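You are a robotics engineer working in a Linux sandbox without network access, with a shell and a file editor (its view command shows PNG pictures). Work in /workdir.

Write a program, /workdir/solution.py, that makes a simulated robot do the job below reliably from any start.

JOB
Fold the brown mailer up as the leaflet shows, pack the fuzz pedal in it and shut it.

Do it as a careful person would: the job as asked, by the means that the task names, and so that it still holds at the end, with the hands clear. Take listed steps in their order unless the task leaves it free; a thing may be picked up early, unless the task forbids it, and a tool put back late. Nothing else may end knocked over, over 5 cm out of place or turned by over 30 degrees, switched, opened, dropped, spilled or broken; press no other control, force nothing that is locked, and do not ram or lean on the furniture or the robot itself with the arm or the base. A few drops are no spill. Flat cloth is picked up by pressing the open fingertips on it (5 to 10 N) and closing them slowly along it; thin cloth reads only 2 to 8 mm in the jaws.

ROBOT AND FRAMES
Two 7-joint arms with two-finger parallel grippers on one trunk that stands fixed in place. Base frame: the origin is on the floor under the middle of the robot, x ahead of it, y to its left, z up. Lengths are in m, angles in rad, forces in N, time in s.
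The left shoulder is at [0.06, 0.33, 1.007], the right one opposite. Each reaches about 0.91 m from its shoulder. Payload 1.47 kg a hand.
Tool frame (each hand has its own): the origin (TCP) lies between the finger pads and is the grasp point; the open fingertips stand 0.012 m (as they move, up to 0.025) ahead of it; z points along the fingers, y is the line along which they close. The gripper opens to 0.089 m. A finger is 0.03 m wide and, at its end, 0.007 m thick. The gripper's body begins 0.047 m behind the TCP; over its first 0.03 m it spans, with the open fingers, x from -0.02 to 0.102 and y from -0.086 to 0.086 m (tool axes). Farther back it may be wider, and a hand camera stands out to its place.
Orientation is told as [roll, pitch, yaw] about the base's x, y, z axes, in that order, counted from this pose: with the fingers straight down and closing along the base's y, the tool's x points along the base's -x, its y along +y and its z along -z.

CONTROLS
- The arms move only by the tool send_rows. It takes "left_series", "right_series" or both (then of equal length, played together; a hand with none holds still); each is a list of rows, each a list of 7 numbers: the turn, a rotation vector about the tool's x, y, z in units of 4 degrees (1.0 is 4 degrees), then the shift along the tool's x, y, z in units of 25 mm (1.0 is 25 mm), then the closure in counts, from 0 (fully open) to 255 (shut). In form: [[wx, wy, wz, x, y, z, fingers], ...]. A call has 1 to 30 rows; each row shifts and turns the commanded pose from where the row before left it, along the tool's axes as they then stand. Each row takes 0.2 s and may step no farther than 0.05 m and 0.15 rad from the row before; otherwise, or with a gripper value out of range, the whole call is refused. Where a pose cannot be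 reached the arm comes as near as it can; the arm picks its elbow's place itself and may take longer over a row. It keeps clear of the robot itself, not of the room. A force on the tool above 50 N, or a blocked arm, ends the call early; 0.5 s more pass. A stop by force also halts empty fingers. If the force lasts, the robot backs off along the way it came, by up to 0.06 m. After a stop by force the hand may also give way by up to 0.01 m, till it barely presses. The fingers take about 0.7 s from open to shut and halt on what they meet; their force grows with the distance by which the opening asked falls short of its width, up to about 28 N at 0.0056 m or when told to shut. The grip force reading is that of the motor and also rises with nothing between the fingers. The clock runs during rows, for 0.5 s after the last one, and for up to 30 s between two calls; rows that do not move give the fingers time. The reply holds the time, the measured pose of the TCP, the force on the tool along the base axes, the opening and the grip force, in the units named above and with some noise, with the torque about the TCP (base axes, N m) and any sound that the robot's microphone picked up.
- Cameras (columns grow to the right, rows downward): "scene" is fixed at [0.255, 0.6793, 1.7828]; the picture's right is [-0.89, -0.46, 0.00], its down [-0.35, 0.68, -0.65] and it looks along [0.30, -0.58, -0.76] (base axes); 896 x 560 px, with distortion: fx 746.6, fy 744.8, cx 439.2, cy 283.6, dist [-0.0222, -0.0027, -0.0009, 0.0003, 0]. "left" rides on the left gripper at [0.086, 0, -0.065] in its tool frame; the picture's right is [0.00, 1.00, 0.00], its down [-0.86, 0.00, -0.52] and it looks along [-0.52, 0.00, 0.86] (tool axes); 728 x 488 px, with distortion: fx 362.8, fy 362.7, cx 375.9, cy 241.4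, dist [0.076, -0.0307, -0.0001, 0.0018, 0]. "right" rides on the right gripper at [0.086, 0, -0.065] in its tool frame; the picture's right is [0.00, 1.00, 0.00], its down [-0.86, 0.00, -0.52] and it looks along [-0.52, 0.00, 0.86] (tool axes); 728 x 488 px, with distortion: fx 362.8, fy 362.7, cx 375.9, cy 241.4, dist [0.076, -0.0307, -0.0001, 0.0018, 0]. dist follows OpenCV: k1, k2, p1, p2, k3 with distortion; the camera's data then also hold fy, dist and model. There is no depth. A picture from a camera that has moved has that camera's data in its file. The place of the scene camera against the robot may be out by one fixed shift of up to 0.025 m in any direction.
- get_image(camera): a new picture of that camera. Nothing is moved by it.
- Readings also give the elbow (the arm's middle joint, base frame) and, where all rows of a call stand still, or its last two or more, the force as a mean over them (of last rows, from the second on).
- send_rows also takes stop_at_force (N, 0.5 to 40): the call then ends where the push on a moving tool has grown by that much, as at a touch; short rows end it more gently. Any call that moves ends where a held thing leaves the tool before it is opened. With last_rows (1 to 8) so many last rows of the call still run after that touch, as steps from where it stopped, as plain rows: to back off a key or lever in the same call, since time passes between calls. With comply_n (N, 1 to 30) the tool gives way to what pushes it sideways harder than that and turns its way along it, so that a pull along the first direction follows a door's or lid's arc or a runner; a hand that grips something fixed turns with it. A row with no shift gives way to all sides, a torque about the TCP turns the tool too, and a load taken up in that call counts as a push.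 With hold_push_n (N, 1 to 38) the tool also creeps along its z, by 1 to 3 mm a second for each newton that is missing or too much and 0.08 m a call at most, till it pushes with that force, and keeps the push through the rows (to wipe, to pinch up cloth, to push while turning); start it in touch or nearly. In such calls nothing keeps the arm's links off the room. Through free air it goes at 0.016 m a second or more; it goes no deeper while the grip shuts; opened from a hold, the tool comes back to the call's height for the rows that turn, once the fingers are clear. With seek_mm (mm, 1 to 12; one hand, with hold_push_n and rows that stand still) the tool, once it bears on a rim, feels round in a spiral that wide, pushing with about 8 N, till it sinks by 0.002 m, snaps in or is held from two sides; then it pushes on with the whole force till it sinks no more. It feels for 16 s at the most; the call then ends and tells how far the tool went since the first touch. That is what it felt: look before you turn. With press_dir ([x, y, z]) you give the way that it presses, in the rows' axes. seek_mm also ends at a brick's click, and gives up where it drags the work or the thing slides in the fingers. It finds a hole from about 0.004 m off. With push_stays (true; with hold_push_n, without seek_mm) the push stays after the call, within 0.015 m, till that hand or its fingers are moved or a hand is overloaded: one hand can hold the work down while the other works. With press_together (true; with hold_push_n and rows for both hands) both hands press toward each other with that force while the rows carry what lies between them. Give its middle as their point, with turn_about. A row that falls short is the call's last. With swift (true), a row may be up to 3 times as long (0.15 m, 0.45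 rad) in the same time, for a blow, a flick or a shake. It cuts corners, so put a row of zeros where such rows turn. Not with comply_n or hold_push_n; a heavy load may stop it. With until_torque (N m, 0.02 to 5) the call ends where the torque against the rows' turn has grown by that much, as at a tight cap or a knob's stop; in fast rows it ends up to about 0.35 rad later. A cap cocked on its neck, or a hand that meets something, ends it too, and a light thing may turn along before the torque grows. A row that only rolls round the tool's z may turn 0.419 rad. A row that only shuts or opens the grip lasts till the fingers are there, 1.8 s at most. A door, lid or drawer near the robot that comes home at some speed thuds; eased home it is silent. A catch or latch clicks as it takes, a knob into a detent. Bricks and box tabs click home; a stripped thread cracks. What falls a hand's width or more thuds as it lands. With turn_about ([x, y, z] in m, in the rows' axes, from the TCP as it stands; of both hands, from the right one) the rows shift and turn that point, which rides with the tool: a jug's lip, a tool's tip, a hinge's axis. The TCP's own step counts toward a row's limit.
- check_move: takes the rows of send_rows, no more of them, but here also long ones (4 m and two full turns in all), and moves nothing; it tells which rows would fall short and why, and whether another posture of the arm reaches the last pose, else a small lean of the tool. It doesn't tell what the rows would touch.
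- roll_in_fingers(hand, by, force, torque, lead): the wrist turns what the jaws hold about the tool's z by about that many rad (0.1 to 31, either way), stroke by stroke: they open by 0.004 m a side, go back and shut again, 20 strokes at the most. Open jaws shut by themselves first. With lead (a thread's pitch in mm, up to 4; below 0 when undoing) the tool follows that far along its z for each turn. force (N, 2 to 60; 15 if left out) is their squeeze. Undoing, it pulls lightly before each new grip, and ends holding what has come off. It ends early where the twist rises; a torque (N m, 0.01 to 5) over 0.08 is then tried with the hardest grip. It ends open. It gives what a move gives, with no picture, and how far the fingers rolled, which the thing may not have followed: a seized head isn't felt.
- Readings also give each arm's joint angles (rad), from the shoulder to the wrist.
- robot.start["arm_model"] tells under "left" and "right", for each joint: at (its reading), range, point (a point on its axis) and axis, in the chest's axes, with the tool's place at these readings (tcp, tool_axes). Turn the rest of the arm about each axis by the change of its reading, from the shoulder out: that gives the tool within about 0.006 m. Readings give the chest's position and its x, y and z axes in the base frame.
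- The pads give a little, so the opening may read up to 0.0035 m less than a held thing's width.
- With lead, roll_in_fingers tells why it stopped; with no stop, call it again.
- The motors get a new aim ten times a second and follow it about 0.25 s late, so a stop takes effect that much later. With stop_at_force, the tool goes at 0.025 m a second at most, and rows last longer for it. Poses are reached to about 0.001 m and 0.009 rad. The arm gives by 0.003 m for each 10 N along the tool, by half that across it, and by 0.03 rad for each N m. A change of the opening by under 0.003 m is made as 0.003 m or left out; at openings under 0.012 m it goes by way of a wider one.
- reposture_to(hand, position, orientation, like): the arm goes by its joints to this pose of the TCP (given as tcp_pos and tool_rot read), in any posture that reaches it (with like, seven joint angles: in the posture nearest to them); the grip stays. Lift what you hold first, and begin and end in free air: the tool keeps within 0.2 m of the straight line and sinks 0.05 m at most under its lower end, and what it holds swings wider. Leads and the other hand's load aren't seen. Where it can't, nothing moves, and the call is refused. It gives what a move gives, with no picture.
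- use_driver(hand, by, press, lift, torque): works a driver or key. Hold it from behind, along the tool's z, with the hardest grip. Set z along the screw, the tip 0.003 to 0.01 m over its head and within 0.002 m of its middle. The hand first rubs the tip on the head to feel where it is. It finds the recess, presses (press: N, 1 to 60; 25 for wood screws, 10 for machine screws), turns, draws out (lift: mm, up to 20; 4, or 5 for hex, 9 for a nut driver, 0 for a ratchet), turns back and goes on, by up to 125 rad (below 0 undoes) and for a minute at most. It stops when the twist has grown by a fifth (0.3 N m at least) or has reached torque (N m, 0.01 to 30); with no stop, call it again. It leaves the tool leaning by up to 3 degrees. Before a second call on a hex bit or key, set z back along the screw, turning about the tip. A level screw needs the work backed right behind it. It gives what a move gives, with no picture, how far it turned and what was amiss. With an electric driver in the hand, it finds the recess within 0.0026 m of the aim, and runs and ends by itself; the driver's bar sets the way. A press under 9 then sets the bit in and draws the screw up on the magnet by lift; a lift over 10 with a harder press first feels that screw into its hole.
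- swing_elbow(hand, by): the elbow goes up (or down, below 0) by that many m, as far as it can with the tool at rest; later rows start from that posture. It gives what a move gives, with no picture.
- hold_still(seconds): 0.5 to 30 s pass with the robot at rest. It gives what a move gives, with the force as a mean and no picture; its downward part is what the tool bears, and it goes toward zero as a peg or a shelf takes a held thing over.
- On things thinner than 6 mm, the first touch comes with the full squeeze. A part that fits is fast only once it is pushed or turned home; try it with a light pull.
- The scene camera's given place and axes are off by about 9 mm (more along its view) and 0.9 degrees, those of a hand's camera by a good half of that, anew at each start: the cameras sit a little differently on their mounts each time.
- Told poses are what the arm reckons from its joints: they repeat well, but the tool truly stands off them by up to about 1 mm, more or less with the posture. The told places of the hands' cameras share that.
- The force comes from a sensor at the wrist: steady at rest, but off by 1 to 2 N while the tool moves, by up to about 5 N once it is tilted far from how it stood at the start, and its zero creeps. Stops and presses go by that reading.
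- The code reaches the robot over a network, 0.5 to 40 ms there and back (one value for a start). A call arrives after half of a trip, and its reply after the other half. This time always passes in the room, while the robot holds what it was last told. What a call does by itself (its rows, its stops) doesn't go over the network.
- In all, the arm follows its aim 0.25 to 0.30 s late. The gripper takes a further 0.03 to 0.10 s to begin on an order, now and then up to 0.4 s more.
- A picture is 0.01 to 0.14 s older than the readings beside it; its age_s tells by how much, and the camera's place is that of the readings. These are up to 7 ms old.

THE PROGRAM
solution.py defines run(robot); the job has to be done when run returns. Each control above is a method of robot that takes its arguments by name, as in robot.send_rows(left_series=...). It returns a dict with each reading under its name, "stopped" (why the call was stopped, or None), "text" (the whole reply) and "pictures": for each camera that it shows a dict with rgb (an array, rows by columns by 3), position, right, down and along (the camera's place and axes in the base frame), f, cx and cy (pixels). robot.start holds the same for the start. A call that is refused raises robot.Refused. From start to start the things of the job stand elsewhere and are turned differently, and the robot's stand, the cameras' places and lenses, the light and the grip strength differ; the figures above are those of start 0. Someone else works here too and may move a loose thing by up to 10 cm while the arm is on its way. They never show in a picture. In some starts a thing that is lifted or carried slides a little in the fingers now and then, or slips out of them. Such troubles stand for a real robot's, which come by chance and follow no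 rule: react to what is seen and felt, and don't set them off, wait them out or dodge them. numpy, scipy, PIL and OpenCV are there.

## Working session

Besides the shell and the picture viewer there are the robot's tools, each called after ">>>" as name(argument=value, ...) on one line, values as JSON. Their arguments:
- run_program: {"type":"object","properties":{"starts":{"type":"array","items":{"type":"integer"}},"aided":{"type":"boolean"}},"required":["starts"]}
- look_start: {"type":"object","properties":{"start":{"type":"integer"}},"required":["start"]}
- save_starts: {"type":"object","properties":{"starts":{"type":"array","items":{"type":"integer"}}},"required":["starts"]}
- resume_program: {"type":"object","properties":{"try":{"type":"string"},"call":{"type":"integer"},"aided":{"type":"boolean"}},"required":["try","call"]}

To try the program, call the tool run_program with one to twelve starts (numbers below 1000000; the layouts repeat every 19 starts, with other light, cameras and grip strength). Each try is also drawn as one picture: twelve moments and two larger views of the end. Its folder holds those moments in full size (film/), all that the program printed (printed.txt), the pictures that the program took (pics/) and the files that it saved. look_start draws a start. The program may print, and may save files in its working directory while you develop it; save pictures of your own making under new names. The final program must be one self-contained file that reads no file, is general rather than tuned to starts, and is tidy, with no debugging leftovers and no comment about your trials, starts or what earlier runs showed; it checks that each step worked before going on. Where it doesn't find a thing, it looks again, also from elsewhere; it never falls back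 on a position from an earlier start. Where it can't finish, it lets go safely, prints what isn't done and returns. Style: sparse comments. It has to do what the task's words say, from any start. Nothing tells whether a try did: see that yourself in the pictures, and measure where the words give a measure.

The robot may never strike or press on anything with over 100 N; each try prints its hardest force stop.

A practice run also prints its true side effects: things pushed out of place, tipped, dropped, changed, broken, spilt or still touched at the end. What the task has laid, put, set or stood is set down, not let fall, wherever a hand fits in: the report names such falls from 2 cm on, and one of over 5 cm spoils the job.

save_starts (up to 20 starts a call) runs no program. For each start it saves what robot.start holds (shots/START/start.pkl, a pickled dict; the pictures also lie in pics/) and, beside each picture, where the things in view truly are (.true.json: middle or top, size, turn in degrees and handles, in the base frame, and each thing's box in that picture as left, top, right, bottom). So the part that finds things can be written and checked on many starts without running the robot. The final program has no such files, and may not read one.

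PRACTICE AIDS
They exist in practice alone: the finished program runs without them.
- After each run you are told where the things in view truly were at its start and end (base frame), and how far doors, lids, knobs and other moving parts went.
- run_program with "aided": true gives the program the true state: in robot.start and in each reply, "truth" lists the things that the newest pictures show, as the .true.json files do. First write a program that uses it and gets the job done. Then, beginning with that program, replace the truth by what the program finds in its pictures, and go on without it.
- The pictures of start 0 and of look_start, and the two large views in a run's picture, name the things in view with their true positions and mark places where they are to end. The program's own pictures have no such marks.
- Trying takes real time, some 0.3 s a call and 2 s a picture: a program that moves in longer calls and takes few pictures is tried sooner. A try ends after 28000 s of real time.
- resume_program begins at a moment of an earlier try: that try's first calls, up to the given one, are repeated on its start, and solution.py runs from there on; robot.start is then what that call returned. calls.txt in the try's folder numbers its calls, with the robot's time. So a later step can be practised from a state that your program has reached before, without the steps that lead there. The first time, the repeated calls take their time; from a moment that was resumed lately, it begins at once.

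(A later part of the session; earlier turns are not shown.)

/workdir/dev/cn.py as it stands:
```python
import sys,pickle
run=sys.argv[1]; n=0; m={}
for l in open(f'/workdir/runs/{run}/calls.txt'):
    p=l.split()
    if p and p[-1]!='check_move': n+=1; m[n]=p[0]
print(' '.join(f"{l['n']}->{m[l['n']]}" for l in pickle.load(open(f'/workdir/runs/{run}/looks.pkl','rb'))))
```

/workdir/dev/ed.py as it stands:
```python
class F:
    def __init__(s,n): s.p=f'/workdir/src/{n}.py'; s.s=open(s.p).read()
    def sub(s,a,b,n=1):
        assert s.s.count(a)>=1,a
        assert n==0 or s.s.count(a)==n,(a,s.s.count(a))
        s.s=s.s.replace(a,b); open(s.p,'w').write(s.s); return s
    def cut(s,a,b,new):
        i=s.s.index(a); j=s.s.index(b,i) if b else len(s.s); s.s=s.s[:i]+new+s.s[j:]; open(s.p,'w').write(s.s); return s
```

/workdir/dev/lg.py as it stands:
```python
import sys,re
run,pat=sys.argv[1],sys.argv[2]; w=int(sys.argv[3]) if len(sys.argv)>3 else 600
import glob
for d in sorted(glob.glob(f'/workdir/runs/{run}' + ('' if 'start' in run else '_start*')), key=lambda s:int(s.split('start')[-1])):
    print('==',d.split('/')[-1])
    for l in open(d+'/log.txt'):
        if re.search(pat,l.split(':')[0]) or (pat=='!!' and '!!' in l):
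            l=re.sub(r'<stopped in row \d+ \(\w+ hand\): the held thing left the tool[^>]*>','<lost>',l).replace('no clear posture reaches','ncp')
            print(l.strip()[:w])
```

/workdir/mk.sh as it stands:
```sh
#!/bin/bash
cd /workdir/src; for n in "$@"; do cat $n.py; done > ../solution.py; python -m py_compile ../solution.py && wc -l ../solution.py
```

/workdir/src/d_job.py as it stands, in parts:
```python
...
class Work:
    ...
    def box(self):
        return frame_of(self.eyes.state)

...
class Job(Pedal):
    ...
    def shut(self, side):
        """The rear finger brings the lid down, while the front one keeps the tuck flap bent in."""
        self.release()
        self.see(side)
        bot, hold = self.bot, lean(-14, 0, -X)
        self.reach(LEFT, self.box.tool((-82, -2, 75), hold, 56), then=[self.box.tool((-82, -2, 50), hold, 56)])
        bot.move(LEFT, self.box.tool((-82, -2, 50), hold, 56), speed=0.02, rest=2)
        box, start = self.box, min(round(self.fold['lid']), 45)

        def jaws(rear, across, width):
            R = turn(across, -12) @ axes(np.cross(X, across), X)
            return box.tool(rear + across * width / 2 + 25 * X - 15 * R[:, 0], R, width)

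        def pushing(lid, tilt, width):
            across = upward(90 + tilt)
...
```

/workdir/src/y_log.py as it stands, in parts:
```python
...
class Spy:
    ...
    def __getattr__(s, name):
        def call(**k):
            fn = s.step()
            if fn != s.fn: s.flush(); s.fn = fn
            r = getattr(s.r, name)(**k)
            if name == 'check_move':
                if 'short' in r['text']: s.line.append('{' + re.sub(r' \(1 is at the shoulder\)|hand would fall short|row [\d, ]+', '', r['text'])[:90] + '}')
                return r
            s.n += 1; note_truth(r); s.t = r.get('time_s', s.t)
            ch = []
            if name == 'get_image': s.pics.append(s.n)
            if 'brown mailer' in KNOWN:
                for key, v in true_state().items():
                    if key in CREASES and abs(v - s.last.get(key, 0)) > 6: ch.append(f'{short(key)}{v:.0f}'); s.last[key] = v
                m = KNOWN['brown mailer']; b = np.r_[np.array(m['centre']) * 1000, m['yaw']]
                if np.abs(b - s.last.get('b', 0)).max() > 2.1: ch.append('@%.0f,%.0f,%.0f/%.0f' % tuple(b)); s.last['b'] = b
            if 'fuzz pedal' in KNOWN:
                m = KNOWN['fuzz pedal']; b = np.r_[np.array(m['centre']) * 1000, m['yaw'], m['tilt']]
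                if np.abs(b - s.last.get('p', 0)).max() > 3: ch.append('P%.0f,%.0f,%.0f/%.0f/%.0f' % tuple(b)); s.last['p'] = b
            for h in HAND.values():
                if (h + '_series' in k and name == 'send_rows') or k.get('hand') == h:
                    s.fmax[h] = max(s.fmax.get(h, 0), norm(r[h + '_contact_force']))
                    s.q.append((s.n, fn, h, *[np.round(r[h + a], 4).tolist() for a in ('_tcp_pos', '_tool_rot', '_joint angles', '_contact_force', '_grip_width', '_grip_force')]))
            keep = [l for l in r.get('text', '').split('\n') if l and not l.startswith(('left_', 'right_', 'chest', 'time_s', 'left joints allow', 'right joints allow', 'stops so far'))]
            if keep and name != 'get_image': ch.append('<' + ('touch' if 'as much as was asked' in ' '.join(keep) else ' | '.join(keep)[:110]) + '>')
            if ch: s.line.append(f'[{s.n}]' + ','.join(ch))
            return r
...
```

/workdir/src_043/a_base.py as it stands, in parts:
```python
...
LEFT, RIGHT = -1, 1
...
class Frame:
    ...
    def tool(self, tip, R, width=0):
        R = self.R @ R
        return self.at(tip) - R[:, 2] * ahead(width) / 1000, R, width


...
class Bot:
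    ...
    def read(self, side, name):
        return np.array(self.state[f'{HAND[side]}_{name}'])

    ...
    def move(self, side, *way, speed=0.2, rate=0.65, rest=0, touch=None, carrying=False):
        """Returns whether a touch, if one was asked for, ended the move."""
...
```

```bash
cd /workdir; cat runs/045_start12/log.txt | cut -c1-260; python - <<'E'
import json,glob
for d in sorted(glob.glob('/workdir/runs/043_start*')):
    q=json.load(open(d+'/q.json')); out=[]
    for i,r in enumerate(q):
        if r[1]=='slide' and r[-2][2]>3.0 and q[i-1][-2][2]>3: out.append('%.0f'%r[-2][2])
    print(d[-8:],' '.join(out),end=' | ')
E
```

```text
rows 26
12 [0.4913 0.2381 0.7443] [0.4889 0.2396 0.7407] [-1.0, -1.9, 9.2] [-0.26, -0.06, -0.02] 0.0896 1.4 [-0.785, 0.595, 0.944, 2.302, -0.838, 0.637, 0.742] None
15 [0.4656 0.233  0.7442] [0.4621 0.2312 0.7407] [1.8, 2.3, 9.7] [0.19, -0.01, -0.07] 0.09 1.9 [-0.775, 0.515, 0.941, 2.391, -0.81, 0.581, 0.913] None
17 [0.4725 0.2177 0.7441] [0.4721 0.2155 0.7407] [-2.6, 3.0, 11.3] [0.34, 0.03, 0.01] 0.09 1.6 [-0.691, 0.529, 0.906, 2.344, -0.789, 0.613, 1.031] None
19 [0.4894 0.2244 0.7428] [0.4884 0.2254 0.7407] [-2.2, -1.7, 8.3] [-0.07, -0.04, -0.17] 0.0912 4.2 [-0.691, 0.564, 0.887, 2.299, -0.794, 0.618, 1.094] None
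22 [0.473  0.247  0.7442] [0.4688 0.2463 0.7407] [3.0, -0.3, 8.4] [-0.16, -0.11, 0.03] 0.09 2.3 [-0.761, 0.487, 0.885, 2.391, -0.749, 0.543, 1.173] None
30 [0.4696 0.2321 0.7426] [0.4698 0.233  0.7407] [-2.0, -2.2, 8.2] [-0.04, -0.01, -0.03] 0.0908 3.7 [-0.667, 0.468, 0.836, 2.388, -0.71, 0.539, 1.384] None
26-41 t68 slide: [26]@481,250,732/179,P773,-9,745/-16/0 [27]<touch> [29]@479,254,731/-164 [30]@458,250,731/-160 [32]@462,239,731/-156 [33]@476,241,731/-153 [35]@466,253,731/-150 [36]@462,243,731/-144 [37]<stopped in row 3 (left hand): the held thing left the t
3_start1 11 10 | _start10 10 7 | _start12 9 8 9 8 12 11 | _start13 6 8 | _start14 8 8 7 8 8 | _start16 11 7 | _start18 8 7 | 3_start2 7 7 9 8 9 9 | 3_start4 7 8 7 | 3_start7 8 7 7 9 | 3_start8 7 7 8 11 9 | 3_start9 6 6 | 
```

```bash
cd /workdir
grep -n "square_back\|packed" dev/t4.py; sed -i 's/^#\s*G\["Job"\].square_back=sq/G["Job"].square_back=sq/' dev/t4.py; grep -n "square_back" dev/t4.py; (timeout 500 python dev/t4.py 16 z5 > /tmp/t16.txt 2>&1 &  timeout 500 python dev/t4.py 17 z5 > /tmp/t17.txt 2>&1; wait); tail -12 /tmp/t16.txt | cut -c1-250; tail -18 /tmp/w16/log.txt | cut -c1-220; tail -5 /tmp/t17.txt | cut -c1-250
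```

```text
40:#G["Job"].square_back=sq
40:G["Job"].square_back=sq
  File "<string>", line 324, in stand
  File "<string>", line 277, in reposture
  File "<string>", line 1419, in call
KeyError: 'left_grip_force'

During handling of the above exception, another exception occurred:

Traceback (most recent call last):
  File "/workdir/dev/t4.py", line 43, in <module>
    finally: print(time.time()-t); r.snap('end'); r.save(); cv2.imwrite('/workdir/dbg/last.png',r.last[...,::-1])
                                                                                                ^^^^^^
AttributeError: 'R' object has no attribute 'last'
1-1 t3 survey:  | F l0
Traceback (most recent call last):
  File "/workdir/dev/t4.py", line 43, in <module>
    finally: print(time.time()-t); r.snap('end'); r.save(); cv2.imwrite('/workdir/dbg/last.png',r.last[...,::-1])
                                                                                                ^^^^^^
AttributeError: 'R' object has no attribute 'last'
```

```bash
cd /workdir; sed -i "s/np.round(r\[h + a\], 4)/np.round(r.get(h + a, 0), 4)/" src/y_log.py; (timeout 550 python dev/t4.py 16 z5 > /tmp/t16.txt 2>&1 &  timeout 550 python dev/t4.py 17 z5 > /tmp/t17.txt 2>&1; wait); tail -8 /tmp/t16.txt | cut -c1-250; tail -18 /tmp/w16/log.txt | cut -c1-200; tail -5 /tmp/t17.txt | cut -c1-250
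```

```text
[471] END ok 847.8
150.89111375808716
336-357 t630 seat: (q0.56 -1,0/0.3) (q0.41 -1,-0/-0.4) | F l19 r1
358-367 t658 fold_tuck: [363]T98,lW-8,<!! left lid wing~left BODY 4.4, left lid wing~left LINK 2.2> [364]T51,lW-0,<!! left lid wing~left LINK 0.7> | F l6
368-372 t662 see: (q0.47* -1,-0/-0.3 T=53(52)) | F l0
373-382 t694 fold_wing: [376]L-28,lW60,@449,145,736/-90 [378]L-48,lW167,@449,143,732/-90 [379]lW180 [380]lW95 | F l4
383-387 t702 see: (q0.57* -1,0/-0.2 lW=94(94)) | F l0
388-394 t713 pack:  | F r0 l0
395-402 t726 pick: (p0,-0/-0) [402]P702,1,754/30/0 | F r2
403-403 t730 pack: [403]P458,-21,758/20/0 | F r2
404-410 t738 move_pedal: [404]P458,-11,755/20/0 [406]P458,-11,740/20/0 (p0,0/-0) | F r4
411-419 t752 pick: (p0,-0/0) [419]P458,-11,754/20/0 | F r2
420-420 t756 pack: [420]P434,-16,759/-90/0 | F r2
421-425 t763 see: (q0.62 -1,0/-0.2) | F l0
426-427 t771 pack: [426]P446,144,816/-90/0 [427]P446,144,755/-90/0 | F r2
428-431 t778 set_down: [429]L-55,P446,144,744/-90/0,<!! lid~right LINK 1.3> [430]<!! lid~right LINK 0.8> [431]L-47 | F r4
432-432 t779 pack:  | F r0
433-439 t787 see: (q0.66 -1,0/0.5 T=56(52)) (p-0,2/-0) | F r0
440-464 t840 shut: (q0.63 -1,0/0.5 T=57(52)) [451]<!! tuck flap~right BODY 0.6> [452]L4,@395,130,732/-125,P391,133,744/-125/1,<!! tuck flap~right LINK 0.6> [453]L-22,@380,141,732/-108,P376,142,744/-10
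465-471 t848 see: [465]@-858,132,-161198/-84,P-867,130,-161186/-89/6 [466]@-1321,129,-316759/-90,P-1340,133,-316773/-90/67 [467]@-1606,130,-427681/-87,P-1623,131,-427664/-88/16 [469]@-1911,131,-576233
[467] END ok 847.5
156.64150977134705
```

```bash
cd /workdir; grep "shut" /tmp/w16/log.txt | cut -c1-700; tail -8 /tmp/w17/log.txt | cut -c1-420; python dev/lg.py 043 'shut' 330 | grep -v == | head -5
```

```text
440-464 t840 shut: (q0.63 -1,0/0.5 T=57(52)) [451]<!! tuck flap~right BODY 0.6> [452]L4,@395,130,732/-125,P391,133,744/-125/1,<!! tuck flap~right LINK 0.6> [453]L-22,@380,141,732/-108,P376,142,744/-109/0 [455]L-10,T90,@372,134,732/-93,P369,134,744/-95/0,<!! tuck flap~right BODY 5.6, tuck flap~right LINK 6.8> [456]L4,T115,@371,133,732/-88,P367,132,744/-91/0,<!! tuck flap~right BODY 8.1, tuck flap~right LINK 18.2> [457]T104,<!! tuck flap~right BODY 2.4, tuck flap~right LINK 0.0> [458]L-39,T127,@343,131,732/-87,P344,129,744/-91/0,<!! tuck flap~right BODY 65.9, lid~right BODY 17.9, lid~right LINK 3.8> [459]L-30,T102,<!! lid~right BODY 2.1, lid~right LINK 2.4, tuck flap~right BODY 11.3> [460]T65,
420-420 t762 pack: [420]P435,172,759/-90/0 | F l2
421-425 t769 see: (q0.60 -1,0/0.3 T=56(51)) | F r0
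426-427 t778 pack: [426]P445,12,816/-89/0 [427]P445,12,755/-89/0 | F l2
428-431 t784 set_down: [429]P445,12,744/-89/0,<!! lid~left LINK 1.2> [430]L-55,<!! lid~left LINK 0.9> [431]L-47,<!! lid~left LINK 0.4> | F l4
432-432 t786 pack:  | F l0
433-437 t790 see: (q0.72 -1,-0/-0.2) (p0,-2/-0) | F l0
438-462 t843 shut: (q0.61 -1,0/0.3 T=56(51)) [449]<!! tuck flap~right BODY 0.6> [450]L-16,@378,8,732/-112,P374,9,744/-112/0,<!! tuck flap~right LINK 0.5, tuck flap~right BODY 0.5> [453]L-10,T90,@372,-0,732/-92,P367,-2,744/-93/0,<!! tuck flap~right BODY 4.9, tuck flap~right LINK 4.5> [454]L4,T114,@370,-2,732/-88,P366,-4,744/-89/0,<!! tuck flap~right BODY 8.0, tuck flap~right LINK 18.6> [455]T105,<!! tuck flap~right BO
463-467 t848 see: [463]@-878,9,-186642/-121,P-862,0,-186617/-148/52 [465]L-24,@-1118,-32,-288615/55,P-1147,-3,-288594/20/75 (q0.22* 1425,168/-145.2 L=91(-24) T=90(66)) [467]@-1388,-13,-377441/-176,P-1361,7,-377413/179/54 !!END ok 847.5 | F r0
435-463 t922 shut: (q0.83 -0,1/-0.0) [450]L41 [453]T113 [454]L65 [455]T106 [456]L92,T88 [460]<lost> | F l15 r5
448-476 t941 shut: (q0.78 -0,1/0.3) [463]L42 [466]T112 [467]L66 [468]T105 [469]L92,T88 [473]<lost> | F l16 r7
490-518 t1024 shut: (q0.72 -0,-2/0.7) [505]L40 [508]L47,T110 [509]L65 [511]L92,T88 [515]<lost> | F l13 r6
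458-486 t928 shut: (q0.80 -1,0/0.2) [473]L41 [476]T109 [477]L66 [479]L92,T88 [483]<lost> | F l13 r7
440-468 t894 shut: (q0.75 -1,1/-0.4) [455]L41 [458]T112 [459]L65 [461]L92,T88 [465]<lost> | F l12 r4
```

```bash
cd /workdir; python - <<'E'
import json
for f,a,b in (('/tmp/w16/q.json',445,453),('/workdir/runs/043_start1/q.json',443,451)):
  for r in json.load(open(f)):
    if a<=r[0]<=b: print(r[0],r[1],r[2][0],r[3],r[6],r[7])
E
grep -n "^def sq" -A8 dev/t4.py; grep "seat\|roll" /tmp/w16/log.txt | cut -c1-300
```

```text
445 shut l [0.4453, 0.2434, 0.8747] [0.0, 0.0, 0.0] 0.0559
446 shut l [0.4455, 0.2313, 0.8262] [-0.0, 0.0, 0.0] 0.0559
447 shut l [0.4455, 0.2323, 0.8076] [-0.0, 2.2, 14.1] 0.0559
448 shut r [0.4609, -0.0558, 1.027] [-0.0, 0.0, -0.0] 0.0699
449 shut r [0.4609, -0.0558, 1.027] [-0.0, -0.0, -0.0] 0.0699
450 shut r [0.5362, 0.1159, 0.9111] [-0.0, -0.0, 0.0] 0.0619
451 shut r [0.5361, 0.1304, 0.8428] [0.1, -0.1, 0.3] 0.0619
452 shut r [0.4122, 0.1295, 0.8546] [1.3, -1.2, 0.4] 0.0801
453 shut r [0.4247, 0.1296, 0.865] [0.1, -0.0, 0.0] 0.0711
443 shut l [0.4428, 0.1862, 0.8732] [-0.3, 0.4, -0.1] 0.0556
444 shut l [0.4424, 0.1748, 0.8249] [-0.3, 0.4, 0.2] 0.0556
445 shut l [0.4443, 0.1739, 0.8066] [-3.7, 1.4, 14.0] 0.0576
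446 shut r [0.4416, -0.1141, 1.0262] [0.5, 0.0, -0.4] 0.0696
447 shut r [0.4442, -0.1131, 1.027] [0.2, 0.2, 0.2] 0.0696
448 shut r [0.5203, 0.0539, 0.9218] [1.1, 0.4, 0.1] 0.062
449 shut r [0.5215, 0.0684, 0.8539] [1.1, 1.4, 1.0] 0.062
450 shut r [0.4019, 0.0738, 0.8519] [1.8, 0.2, 1.4] 0.0808
451 shut r [0.4178, 0.0725, 0.8661] [2.6, 0.5, 2.3] 0.0716
38:def sq(self,side):
39-    self.begin(side); r.d.qpos[r.a[1]]=np.pi/2; r.lock.add(1); r.run({},0.5)
40-G["Job"].square_back=sq
41-t=time.time(); r=R(x=m[0],y=m[1],yaw=yaw,edge=edge+0.004,pedal=(*p,py),start=k)
42-try: G['run'](r)
43-finally: print(time.time()-t); r.snap('end'); r.save(); cv2.imwrite('/workdir/dbg/last.png',r.last[...,::-1])
217-237 t433 roll_over: [221]F64,@448,142,754/-90 [223]F71,lO10,lT6,@448,144,734/-90 [224]lO51 [225]F90,lF86,lI6 [226]lB89,lO88 [227]lT40 [229]lT75,lI59 [230]lI93 [231]lT85 [232]B64 | F l9 r1
247-289 t514 roll_over: (q0.54 0,0/0.0) (q0.54 -0,0/0.1) [273]@449,146,748/-90 [275]rO11,rT7,rI6,@449,144,733/-90 [276]rF86,rO52 [278]rB89,rO88 [279]rT41 [281]rT76,rI58 [282]rI91 [283]rT89 | F r9 l2
315-319 t555 seat:  | F r19
336-357 t630 seat: (q0.56 -1,0/0.3) (q0.41 -1,-0/-0.4) | F l19 r1
```

```bash
cd /workdir; python - <<'E'
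exec(open('dev/ed.py').read())
F('d_job').sub("then=[self.box.tool((-82, -2, 50), hold, 56)])","then=[self.box.tool((-82, -2, 48), hold, 56)])").sub("bot.move(LEFT, self.box.tool((-82, -2, 50), hold, 56)","bot.move(LEFT, self.box.tool((-82, -2, 48), hold, 56)")
E
./mk.sh a_base b_see c_eyes d_job y_log z5; cp -r src src_046
```

```text
1458 ../solution.py
```

>>> run_program(starts=[19,22,23,24,25,27,30,34,35,36,37], aided=true)

```text
start 19: the program ran to its end; ended at 891 s after 545 calls; force stops 0; side effects: none; picture: runs/046_start19/film.png
truly, at the start (base frame, m): brown mailer middle [0.492, -0.023, 0.732], turned -104.0 degrees; fuzz pedal middle [0.633, -0.2, 0.745], turned -163.0 degrees; brown mailer inside top [0.496, -0.024, 0.733], turned -104.0 degrees; brown mailer left front ear middle [0.447, 0.082, 0.732], turned to -0.0 degrees (shut 90.0, open 0.0); brown mailer right inner wall middle [0.452, -0.182, 0.732], turned to 0.0 degrees (shut 90.0, open 0.0); brown mailer left outer wall middle [0.518, 0.077, 0.732], turned to -0.0 degrees (shut 90.0, open 0.0); brown mailer left wall top middle [0.526, 0.107, 0.732], turned to -0.0 degrees (shut 90.0, open 0.0); brown mailer right wall top middle [0.459, -0.153, 0.732], turned to -0.0 degrees (shut 90.0, open 0.0); brown mailer left inner wall middle [0.533, 0.136, 0.732], turned to 0.0 degrees (shut 90.0, open 0.0); brown mailer right outer wall middle [0.467, -0.124, 0.732], turned to -0.0 degrees (shut 90.0, open 0.0); brown mailer front wall middle [0.423, -0.006, 0.732], turned to -0.0 degrees (shut 90.0, open 0.0); brown mailer right back ear middle [0.537, -0.129, 0.732], turned to -0.0 degrees (shut 90.0, open 0.0); brown mailer left back ear middle [0.583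, 0.048, 0.732], turned to 0.0 degrees (shut 90.0, open 0.0); brown mailer right front ear middle [0.402, -0.094, 0.732], turned to -0.0 degrees (shut 90.0, open 0.0); black piano key middle [0.447, 0.286, 0.744], turned -88.0 degrees; brown mailer right lid wing middle [0.608, -0.14, 0.732], turned to -0.0 degrees (shut 90.0, open 0.0)
truly, at the end (base frame, m): brown mailer middle [0.441, 0.007, 0.731], turned -90.0 degrees; fuzz pedal middle [0.439, 0.007, 0.748], turned 90.0 degrees; brown mailer inside top [0.445, 0.007, 0.733], turned -90.0 degrees; brown mailer right wall top middle [0.441, -0.066, 0.787], turned to 81.2 degrees (shut 90.0, open 0.0); brown mailer left wall top middle [0.441, 0.08, 0.787], turned to 86.5 degrees (shut 90.0, open 0.0); black piano key middle [0.447, 0.286, 0.744], turned -88.0 degrees; brown mailer right outer wall middle [0.441, -0.069, 0.759], turned to 89.5 degrees (shut 90.0, open 0.0); brown mailer left outer wall middle [0.441, 0.083, 0.759], turned to 89.5 degrees (shut 90.0, open 0.0); brown mailer right inner wall middle [0.441, -0.062, 0.761], turned to 98.0 degrees (shut 90.0, open 0.0); brown mailer right lid wing middle [0.443, -0.056, 0.765], turned to 94.7 degrees (shut 90.0, open 0.0); brown mailer right back ear middle [0.466, -0.066, 0.757], turned to 89.3 degrees (shut 90.0, open 0.0); brown mailer left lid wing middle [0.443, 0.07, 0.765], turned to 94.6 degrees (shut 90.0, open 0.0); brown mailer left inner wall middle [0.441, 0.076, 0.76], turned to 92.7 degrees (shut 90.0, open 0.0); brown mailer right front ear middle [0.415, -0.065, 0.757], turned to 89.3 degrees (shut 90.0, open 0.0); g piano key middle [0.459, 0.338, 0.738], turned -93.0 degrees; brown mailer lid middle [0.442, 0.007, 0.785], turned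 to 91.5 degrees (shut 90.0, open 0.0)
truly, parts that move: brown mailer left front ear turns from 90 (shut) to 0 (open) degrees: -0 at the start, -18 to 149.6 on the way, 89.3 at the end; brown mailer right inner wall turns from 90 (shut) to 0 (open) degrees: 0 at the start, 0 to 108.2 on the way, 98 at the end; brown mailer left outer wall turns from 90 (shut) to 0 (open) degrees: -0 at the start, -0 to 90.5 on the way, 89.5 at the end; brown mailer left wall top turns from 90 (shut) to 0 (open) degrees: -0 at the start, -0 to 99.2 on the way, 86.5 at the end; brown mailer right wall top turns from 90 (shut) to 0 (open) degrees: -0 at the start, -0 to 99 on the way, 81.2 at the end; brown mailer left inner wall turns from 90 (shut) to 0 (open) degrees: 0 at the start, 0 to 104.2 on the way, 92.7 at the end; brown mailer right outer wall turns from 90 (shut) to 0 (open) degrees: -0 at the start, -0.1 to 90.5 on the way, 89.5 at the end; brown mailer front wall turns from 90 (shut) to 0 (open) degrees: -0 at the start, -0 to 143.2 on the way, 89.4 at the end
[454] END ok 890.7

start 22: the program ran to its end; ended at 822 s after 519 calls; force stops 0; side effects: none; picture: runs/046_start22/film.png
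truly, at the start (base frame, m): brown mailer middle [0.465, 0.074, 0.731], turned -96.0 degrees; fuzz pedal middle [0.713, -0.08, 0.745], turned -161.0 degrees; brown mailer inside top [0.469, 0.074, 0.733], turned -96.0 degrees; brown mailer left front ear middle [0.406, 0.172, 0.731], turned to -0.0 degrees (shut 90.0, open 0.0); brown mailer left wall top middle [0.48, 0.208, 0.731], turned to -0.0 degrees (shut 90.0, open 0.0); brown mailer left inner wall middle [0.483, 0.238, 0.731], turned to -0.0 degrees (shut 90.0, open 0.0); brown mailer left outer wall middle [0.476, 0.177, 0.731], turned to -0.0 degrees (shut 90.0, open 0.0); brown mailer front wall middle [0.394, 0.082, 0.731], turned to 0.0 degrees (shut 90.0, open 0.0); black piano key middle [0.447, 0.386, 0.744], turned -88.0 degrees; brown mailer left back ear middle [0.545, 0.157, 0.731], turned to 0.0 degrees (shut 90.0, open 0.0); brown mailer back wall middle [0.536, 0.066, 0.731], turned to -0.0 degrees (shut 90.0, open 0.0); g piano key middle [0.459, 0.438, 0.738], turned -93.0 degrees; brown mailer left lid wing middle [0.615, 0.142, 0.731], turned to 0.0 degrees (shut 90.0, open 0.0); brown mailer right front ear middle [0.386, -0.009, 0.731], turned to -0.0 degrees (shut 90.0, open 0.0); key rail middle [0.615, 0.37, 0.739], turned -2.0 degrees; brown mailer right outer wall middle [0.454, -0.029, 0.731], turned to -0.0 degrees (shut 90.0, open 0.0)
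truly, at the end (base frame, m): brown mailer middle [0.442, 0.048, 0.731], turned -87.0 degrees; fuzz pedal middle [0.439, 0.048, 0.748], turned 93.0 degrees; brown mailer inside top [0.446, 0.049, 0.733], turned -87.0 degrees; brown mailer right wall top middle [0.445, -0.024, 0.787], turned to 81.6 degrees (shut 90.0, open 0.0); brown mailer left wall top middle [0.439, 0.121, 0.786], turned to 91.9 degrees (shut 90.0, open 0.0); brown mailer right outer wall middle [0.445, -0.028, 0.759], turned to 89.5 degrees (shut 90.0, open 0.0); brown mailer left outer wall middle [0.439, 0.124, 0.759], turned to 89.5 degrees (shut 90.0, open 0.0); brown mailer right inner wall middle [0.445, -0.02, 0.761], turned to 97.6 degrees (shut 90.0, open 0.0); brown mailer right lid wing middle [0.447, -0.014, 0.765], turned to 94.6 degrees (shut 90.0, open 0.0); brown mailer right back ear middle [0.47, -0.023, 0.757], turned to 89.3 degrees (shut 90.0, open 0.0); brown mailer left lid wing middle [0.441, 0.111, 0.765], turned to 94.3 degrees (shut 90.0, open 0.0); brown mailer left inner wall middle [0.439, 0.117, 0.759], turned to 87.3 degrees (shut 90.0, open 0.0); brown mailer right front ear middle [0.42, -0.025, 0.757], turned to 89.3 degrees (shut 90.0, open 0.0); black piano key middle [0.447, 0.386, 0.744], turned -88.0 degrees; brown mailer lid middle [0.443, 0.048, 0.785], turned to 91.4 degrees (shut 90.0, open 0.0); brown mailer back wall middle [0.485, 0.05, 0.759], turned to 90.9 degrees (shut 90.0, open 0.0)
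truly, parts that move: brown mailer left front ear turns from 90 (shut) to 0 (open) degrees: -0 at the start, -12.5 to 149.8 on the way, 89.3 at the end; brown mailer left wall top turns from 90 (shut) to 0 (open) degrees: -0 at the start, -0 to 99.2 on the way, 91.9 at the end; brown mailer left inner wall turns from 90 (shut) to 0 (open) degrees: -0 at the start, -0 to 110.5 on the way, 87.3 at the end; brown mailer left outer wall turns from 90 (shut) to 0 (open) degrees: -0 at the start, -0 to 90.5 on the way, 89.5 at the end; brown mailer front wall turns from 90 (shut) to 0 (open) degrees: 0 at the start, 0 to 141 on the way, 89.5 at the end; brown mailer left back ear turns from 90 (shut) to 0 (open) degrees: 0 at the start, -2.8 to 145.9 on the way, 89.3 at the end; brown mailer back wall turns from 90 (shut) to 0 (open) degrees: -0 at the start, -0 to 137.2 on the way, 90.9 at the end; brown mailer left lid wing turns from 90 (shut) to 0 (open) degrees: 0 at the start, 0 to 172 on the way, 94.3 at the end
[431] END ok 821.9

start 23: the program ran to its end; ended at 921 s after 578 calls; force stops 0; side effects: none; picture: runs/046_start23/film.png
truly, at the start (base frame, m): brown mailer middle [0.563, 0.05, 0.732], turned -114.0 degrees; fuzz pedal middle [0.676, -0.148, 0.745], turned 35.0 degrees; brown mailer inside top [0.567, 0.049, 0.733], turned -114.0 degrees; brown mailer right inner wall middle [0.498, -0.1, 0.732], turned to 0.0 degrees (shut 90.0, open 0.0); brown mailer right wall top middle [0.51, -0.073, 0.732], turned to -0.0 degrees (shut 90.0, open 0.0); black piano key middle [0.497, 0.336, 0.744], turned -88.0 degrees; brown mailer right outer wall middle [0.522, -0.045, 0.732], turned to -0.0 degrees (shut 90.0, open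 0.0); brown mailer left front ear middle [0.536, 0.162, 0.732], turned to -0.0 degrees (shut 90.0, open 0.0); brown mailer right front ear middle [0.463, -0.005, 0.732], turned to -0.0 degrees (shut 90.0, open 0.0); brown mailer front wall middle [0.498, 0.079, 0.732], turned to -0.0 degrees (shut 90.0, open 0.0); brown mailer right back ear middle [0.591, -0.061, 0.732], turned to -0.0 degrees (shut 90.0, open 0.0); g piano key middle [0.509, 0.388, 0.738], turned -93.0 degrees; brown mailer left outer wall middle [0.605, 0.145, 0.732], turned to -0.0 degrees (shut 90.0, open 0.0); brown mailer left wall top middle [0.617, 0.174, 0.732], turned to -0.0 degrees (shut 90.0, open 0.0); brown mailer left inner wall middle [0.629, 0.201, 0.732], turned to 0.0 degrees (shut 90.0, open 0.0); e piano key middle [0.509, 0.44, 0.738], turned -87.0 degrees
truly, at the end (base frame, m): brown mailer middle [0.496, 0.021, 0.731], turned -89.0 degrees; fuzz pedal middle [0.494, 0.022, 0.748], turned -89.0 degrees; brown mailer inside top [0.5, 0.021, 0.733], turned -89.0 degrees; brown mailer right wall top middle [0.497, -0.052, 0.787], turned to 83.6 degrees (shut 90.0, open 0.0); brown mailer left wall top middle [0.495, 0.093, 0.787], turned to 87.3 degrees (shut 90.0, open 0.0); brown mailer left outer wall middle [0.495, 0.097, 0.759], turned to 89.5 degrees (shut 90.0, open 0.0); brown mailer right outer wall middle [0.497, -0.055, 0.759], turned to 89.5 degrees (shut 90.0, open 0.0); brown mailer right inner wall middle [0.497, -0.048, 0.76], turned to 95.6 degrees (shut 90.0, open 0.0); brown mailer left inner wall middle [0.495, 0.09, 0.76], turned to 92.0 degrees (shut 90.0, open 0.0); brown mailer right lid wing middle [0.499, -0.042, 0.765], turned to 95.3 degrees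 (shut 90.0, open 0.0); brown mailer left lid wing middle [0.497, 0.083, 0.765], turned to 96.7 degrees (shut 90.0, open 0.0); brown mailer right back ear middle [0.522, -0.052, 0.757], turned to 89.3 degrees (shut 90.0, open 0.0); brown mailer right front ear middle [0.472, -0.052, 0.757], turned to 89.3 degrees (shut 90.0, open 0.0); brown mailer lid middle [0.497, 0.021, 0.785], turned to 91.4 degrees (shut 90.0, open 0.0); brown mailer back wall middle [0.54, 0.021, 0.759], turned to 90.9 degrees (shut 90.0, open 0.0); key rail middle [0.665, 0.32, 0.739], turned -2.0 degrees
truly, parts that move: brown mailer right inner wall turns from 90 (shut) to 0 (open) degrees: 0 at the start, 0 to 108.9 on the way, 95.6 at the end; brown mailer right wall top turns from 90 (shut) to 0 (open) degrees: -0 at the start, -0.1 to 99.3 on the way, 83.6 at the end; brown mailer right outer wall turns from 90 (shut) to 0 (open) degrees: -0 at the start, -0.1 to 90.5 on the way, 89.5 at the end; brown mailer left front ear turns from 90 (shut) to 0 (open) degrees: -0 at the start, -4.9 to 143.5 on the way, 89.3 at the end; brown mailer right front ear turns from 90 (shut) to 0 (open) degrees: -0 at the start, -4.9 to 143.8 on the way, 89.3 at the end; brown mailer front wall turns from 90 (shut) to 0 (open) degrees: -0 at the start, -0 to 137.3 on the way, 89.5 at the end; brown mailer right back ear turns from 90 (shut) to 0 (open) degrees: -0 at the start, -3.7 to 143.5 on the way, 89.3 at the end; brown mailer left outer wall turns from 90 (shut) to 0 (open) degrees: -0 at the start, -0 to 90.5 on the way, 89.5 at the end
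[403] Could not yet pack the pedal: the right hand was stopped: stopped in row 4 (right hand): the held thing left the tool; the commanded pose is now the measured one
[482] END ok 920.7

start 24: the program ran to its end; ended at 879 s after 546 calls; force stops 0; side effects: none; picture: runs/046_start24/film.png
truly, at the start (base frame, m): brown mailer middle [0.481, -0.064, 0.732], turned -78.0 degrees; fuzz pedal middle [0.608, -0.154, 0.748], turned 12.0 degrees; brown mailer inside top [0.485, -0.063, 0.733], turned -78.0 degrees; brown mailer right inner wall middle [0.515, -0.225, 0.732], turned to -0.0 degrees (shut 90.0, open 0.0); brown mailer right wall top middle [0.509, -0.196, 0.732], turned to -0.0 degrees (shut 90.0, open 0.0); brown mailer right outer wall middle [0.503, -0.166, 0.732], turned to -0.0 degrees (shut 90.0, open 0.0); brown mailer right back ear middle [0.569, -0.139, 0.732], turned to -0.1 degrees (shut 90.0, open 0.0); brown mailer right front ear middle [0.432, -0.168, 0.732], turned to -0.0 degrees (shut 90.0, open 0.0); brown mailer left inner wall middle [0.447, 0.096, 0.732], turned to 0.0 degrees (shut 90.0, open 0.0); brown mailer left wall top middle [0.453, 0.067, 0.732], turned to 0.0 degrees (shut 90.0, open 0.0); brown mailer right lid wing middle [0.637, -0.117, 0.732], turned to -0.0 degrees (shut 90.0, open 0.0); brown mailer left outer wall middle [0.46, 0.037, 0.732], turned to 0.0 degrees (shut 90.0, open 0.0); brown mailer left back ear middle [0.531, 0.039, 0.732], turned to 0.0 degrees (shut 90.0, open 0.0); brown mailer left front ear middle [0.394, 0.01, 0.732], turned to -0.0 degrees (shut 90.0, open 0.0); brown mailer back wall middle [0.551, -0.049, 0.732], turned to -0.0 degrees (shut 90.0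, open 0.0); brown mailer front wall middle [0.412, -0.079, 0.732], turned to -0.0 degrees (shut 90.0, open 0.0)
truly, at the end (base frame, m): brown mailer middle [0.448, 0.021, 0.731], turned -89.0 degrees; fuzz pedal middle [0.445, 0.023, 0.748], turned -89.0 degrees; brown mailer inside top [0.452, 0.021, 0.733], turned -89.0 degrees; brown mailer right wall top middle [0.449, -0.051, 0.787], turned to 88.5 degrees (shut 90.0, open 0.0); brown mailer left wall top middle [0.447, 0.094, 0.787], turned to 82.8 degrees (shut 90.0, open 0.0); brown mailer right outer wall middle [0.449, -0.055, 0.759], turned to 89.5 degrees (shut 90.0, open 0.0); brown mailer left outer wall middle [0.447, 0.097, 0.759], turned to 89.5 degrees (shut 90.0, open 0.0); brown mailer right lid wing middle [0.451, -0.041, 0.765], turned to 94.8 degrees (shut 90.0, open 0.0); brown mailer right inner wall middle [0.449, -0.048, 0.76], turned to 90.7 degrees (shut 90.0, open 0.0); brown mailer right back ear middle [0.474, -0.051, 0.757], turned to 89.3 degrees (shut 90.0, open 0.0); brown mailer left inner wall middle [0.447, 0.09, 0.761], turned to 96.4 degrees (shut 90.0, open 0.0); brown mailer left lid wing middle [0.449, 0.084, 0.765], turned to 95.6 degrees (shut 90.0, open 0.0); brown mailer right front ear middle [0.423, -0.052, 0.757], turned to 89.3 degrees (shut 90.0, open 0.0); brown mailer lid middle [0.449, 0.021, 0.785], turned to 91.5 degrees (shut 90.0, open 0.0); brown mailer back wall middle [0.492, 0.022, 0.759], turned to 91.1 degrees (shut 90.0, open 0.0); key rail middle [0.615, 0.32, 0.739], turned -2.0 degrees
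truly, parts that move: brown mailer right inner wall turns from 90 (shut) to 0 (open) degrees: -0 at the start, -0 to 107.5 on the way, 90.7 at the end; brown mailer right wall top turns from 90 (shut) to 0 (open) degrees: -0 at the start, -0.1 to 99.1 on the way, 88.5 at the end; brown mailer right outer wall turns from 90 (shut) to 0 (open) degrees: -0 at the start, -0.1 to 90.5 on the way, 89.5 at the end; brown mailer right back ear turns from 90 (shut) to 0 (open) degrees: -0.1 at the start, -3.2 to 147.4 on the way, 89.3 at the end; brown mailer right front ear turns from 90 (shut) to 0 (open) degrees: -0 at the start, -14.4 to 153.4 on the way, 89.3 at the end; brown mailer left inner wall turns from 90 (shut) to 0 (open) degrees: 0 at the start, 0 to 101.8 on the way, 96.4 at the end; brown mailer left wall top turns from 90 (shut) to 0 (open) degrees: 0 at the start, 0 to 99.7 on the way, 82.8 at the end; brown mailer right lid wing turns from 90 (shut) to 0 (open) degrees: -0 at the start, -0 to 172 on the way, 94.8 at the end
[456] END ok 878.8

start 25: the program ran to its end; ended at 916 s after 562 calls; force stops 0; side effects: none; picture: runs/046_start25/film.png
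truly, at the start (base frame, m): brown mailer middle [0.534, 0.036, 0.732], turned -63.0 degrees; fuzz pedal middle [0.727, -0.124, 0.745], turned 114.0 degrees; brown mailer inside top [0.538, 0.038, 0.733], turned -63.0 degrees; brown mailer right front ear middle [0.513, -0.077, 0.732], turned to -0.0 degrees (shut 90.0, open 0.0); brown mailer right inner wall middle [0.608, -0.111, 0.732], turned to 0.0 degrees (shut 90.0, open 0.0); brown mailer right wall top middle [0.594, -0.084, 0.732], turned to -0.0 degrees (shut 90.0, open 0.0); brown mailer left wall top middle [0.474, 0.156, 0.732], turned to -0.0 degrees (shut 90.0, open 0.0); brown mailer left inner wall middle [0.461, 0.183, 0.732], turned to 0.0 degrees (shut 90.0, open 0.0); brown mailer left outer wall middle [0.488, 0.129, 0.732], turned to -0.0 degrees (shut 90.0, open 0.0); brown mailer left front ear middle [0.431, 0.086, 0.732], turned to -0.0 degrees (shut 90.0, open 0.0); brown mailer right outer wall middle [0.581, -0.057, 0.732], turned to -0.0 degrees (shut 90.0, open 0.0); brown mailer left back ear middle [0.556, 0.149, 0.732], turned to 0.0 degrees (shut 90.0, open 0.0); brown mailer front wall middle [0.471, 0.004, 0.732], turned to -0.0 degrees (shut 90.0, open 0.0); black piano key middle [0.447, 0.336, 0.744], turned -88.0 degrees; brown mailer right back ear middle [0.638, -0.014, 0.732], turned to -0.0 degrees (shut 90.0, open 0.0); brown mailer back wall middle [0.598, 0.068, 0.732], turned to -0.1 degrees (shut 90.0, open 0.0)
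truly, at the end (base frame, m): brown mailer middle [0.444, 0.021, 0.731], turned -90.0 degrees; fuzz pedal middle [0.44, 0.02, 0.748], turned 90.0 degrees; brown mailer inside top [0.448, 0.021, 0.733], turned -90.0 degrees; brown mailer right wall top middle [0.444, -0.052, 0.787], turned to 85.2 degrees (shut 90.0, open 0.0); brown mailer left wall top middle [0.444, 0.094, 0.787], turned to 88.3 degrees (shut 90.0, open 0.0); brown mailer right outer wall middle [0.444, -0.055, 0.759], turned to 89.5 degrees (shut 90.0, open 0.0); brown mailer left outer wall middle [0.444, 0.097, 0.759], turned to 89.5 degrees (shut 90.0, open 0.0); brown mailer right inner wall middle [0.444, -0.048, 0.76], turned to 94.0 degrees (shut 90.0, open 0.0); brown mailer right lid wing middle [0.446, -0.042, 0.765], turned to 95.5 degrees (shut 90.0, open 0.0); brown mailer left inner wall middle [0.444, 0.09, 0.76], turned to 91.0 degrees (shut 90.0, open 0.0); brown mailer left lid wing middle [0.446, 0.083, 0.765], turned to 95.7 degrees (shut 90.0, open 0.0); brown mailer right back ear middle [0.469, -0.052, 0.757], turned to 89.3 degrees (shut 90.0, open 0.0); brown mailer right front ear middle [0.419, -0.052, 0.757], turned to 89.3 degrees (shut 90.0, open 0.0); brown mailer lid middle [0.444, 0.021, 0.785], turned to 91.5 degrees (shut 90.0, open 0.0); brown mailer back wall middle [0.487, 0.021, 0.759], turned to 91.1 degrees (shut 90.0, open 0.0); brown mailer tuck flap middle [0.403, 0.021, 0.759], turned to 88.0 degrees (shut 90.0, open 0.0)
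truly, parts that move: brown mailer right front ear turns from 90 (shut) to 0 (open) degrees: -0 at the start, -13 to 140.4 on the way, 89.3 at the end; brown mailer right inner wall turns from 90 (shut) to 0 (open) degrees: 0 at the start, 0 to 107.9 on the way, 94 at the end; brown mailer right wall top turns from 90 (shut) to 0 (open) degrees: -0 at the start, -0.1 to 98.9 on the way, 85.2 at the end; brown mailer left wall top turns from 90 (shut) to 0 (open) degrees: -0 at the start, -0 to 99.4 on the way, 88.3 at the end; brown mailer left inner wall turns from 90 (shut) to 0 (open) degrees: 0 at the start, 0 to 109.5 on the way, 91 at the end; brown mailer left outer wall turns from 90 (shut) to 0 (open) degrees: -0 at the start, -0 to 90.5 on the way, 89.5 at the end; brown mailer left front ear turns from 90 (shut) to 0 (open) degrees: -0 at the start, -13 to 150.1 on the way, 89.3 at the end; brown mailer right outer wall turns from 90 (shut) to 0 (open) degrees: -0 at the start, -0.1 to 90.5 on the way, 89.5 at the end
[377] Could not yet pack the pedal: a finger has landed on something beside the pedal
[469] END ok 916.2

start 27: the program ran to its end; ended at 960 s after 578 calls; force stops 0; side effects: none; picture: runs/046_start27/film.png
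truly, at the start (base frame, m): brown mailer middle [0.532, 0.079, 0.732], turned -10.0 degrees; fuzz pedal middle [0.771, 0.002, 0.745], turned -41.0 degrees; brown mailer inside top [0.532, 0.083, 0.733], turned -10.0 degrees; brown mailer front wall middle [0.52, 0.009, 0.732], turned to -0.0 degrees (shut 90.0, open 0.0); brown mailer left lid wing middle [0.473, 0.233, 0.732], turned to -0.0 degrees (shut 90.0, open 0.0); brown mailer right front ear middle [0.61, -0.005, 0.732], turned to -0.0 degrees (shut 90.0, open 0.0); brown mailer left back ear middle [0.454, 0.164, 0.732], turned to 0.0 degrees (shut 90.0, open 0.0); brown mailer left front ear middle [0.43, 0.026, 0.732], turned to -0.0 degrees (shut 90.0, open 0.0); brown mailer left inner wall middle [0.37, 0.107, 0.731], turned to -0.0 degrees (shut 90.0, open 0.0); brown mailer left wall top middle [0.399, 0.102, 0.732], turned to -0.0 degrees (shut 90.0, open 0.0); brown mailer left outer wall middle [0.43, 0.097, 0.732], turned to -0.1 degrees (shut 90.0, open 0.0); brown mailer lid middle [0.556, 0.219, 0.732], turned to -0.0 degrees (shut 90.0, open 0.0); brown mailer back wall middle [0.544, 0.15, 0.732], turned to -0.1 degrees (shut 90.0, open 0.0); brown mailer tuck flap middle [0.567, 0.284, 0.732], turned to 0.0 degrees (shut 90.0, open 0.0); brown mailer right outer wall middle [0.634, 0.062, 0.732], turned to -0.0 degrees (shut 90.0, open 0.0); brown mailer right wall top middle [0.664, 0.057, 0.732], turned to -0.0 degrees (shut 90.0, open 0.0)
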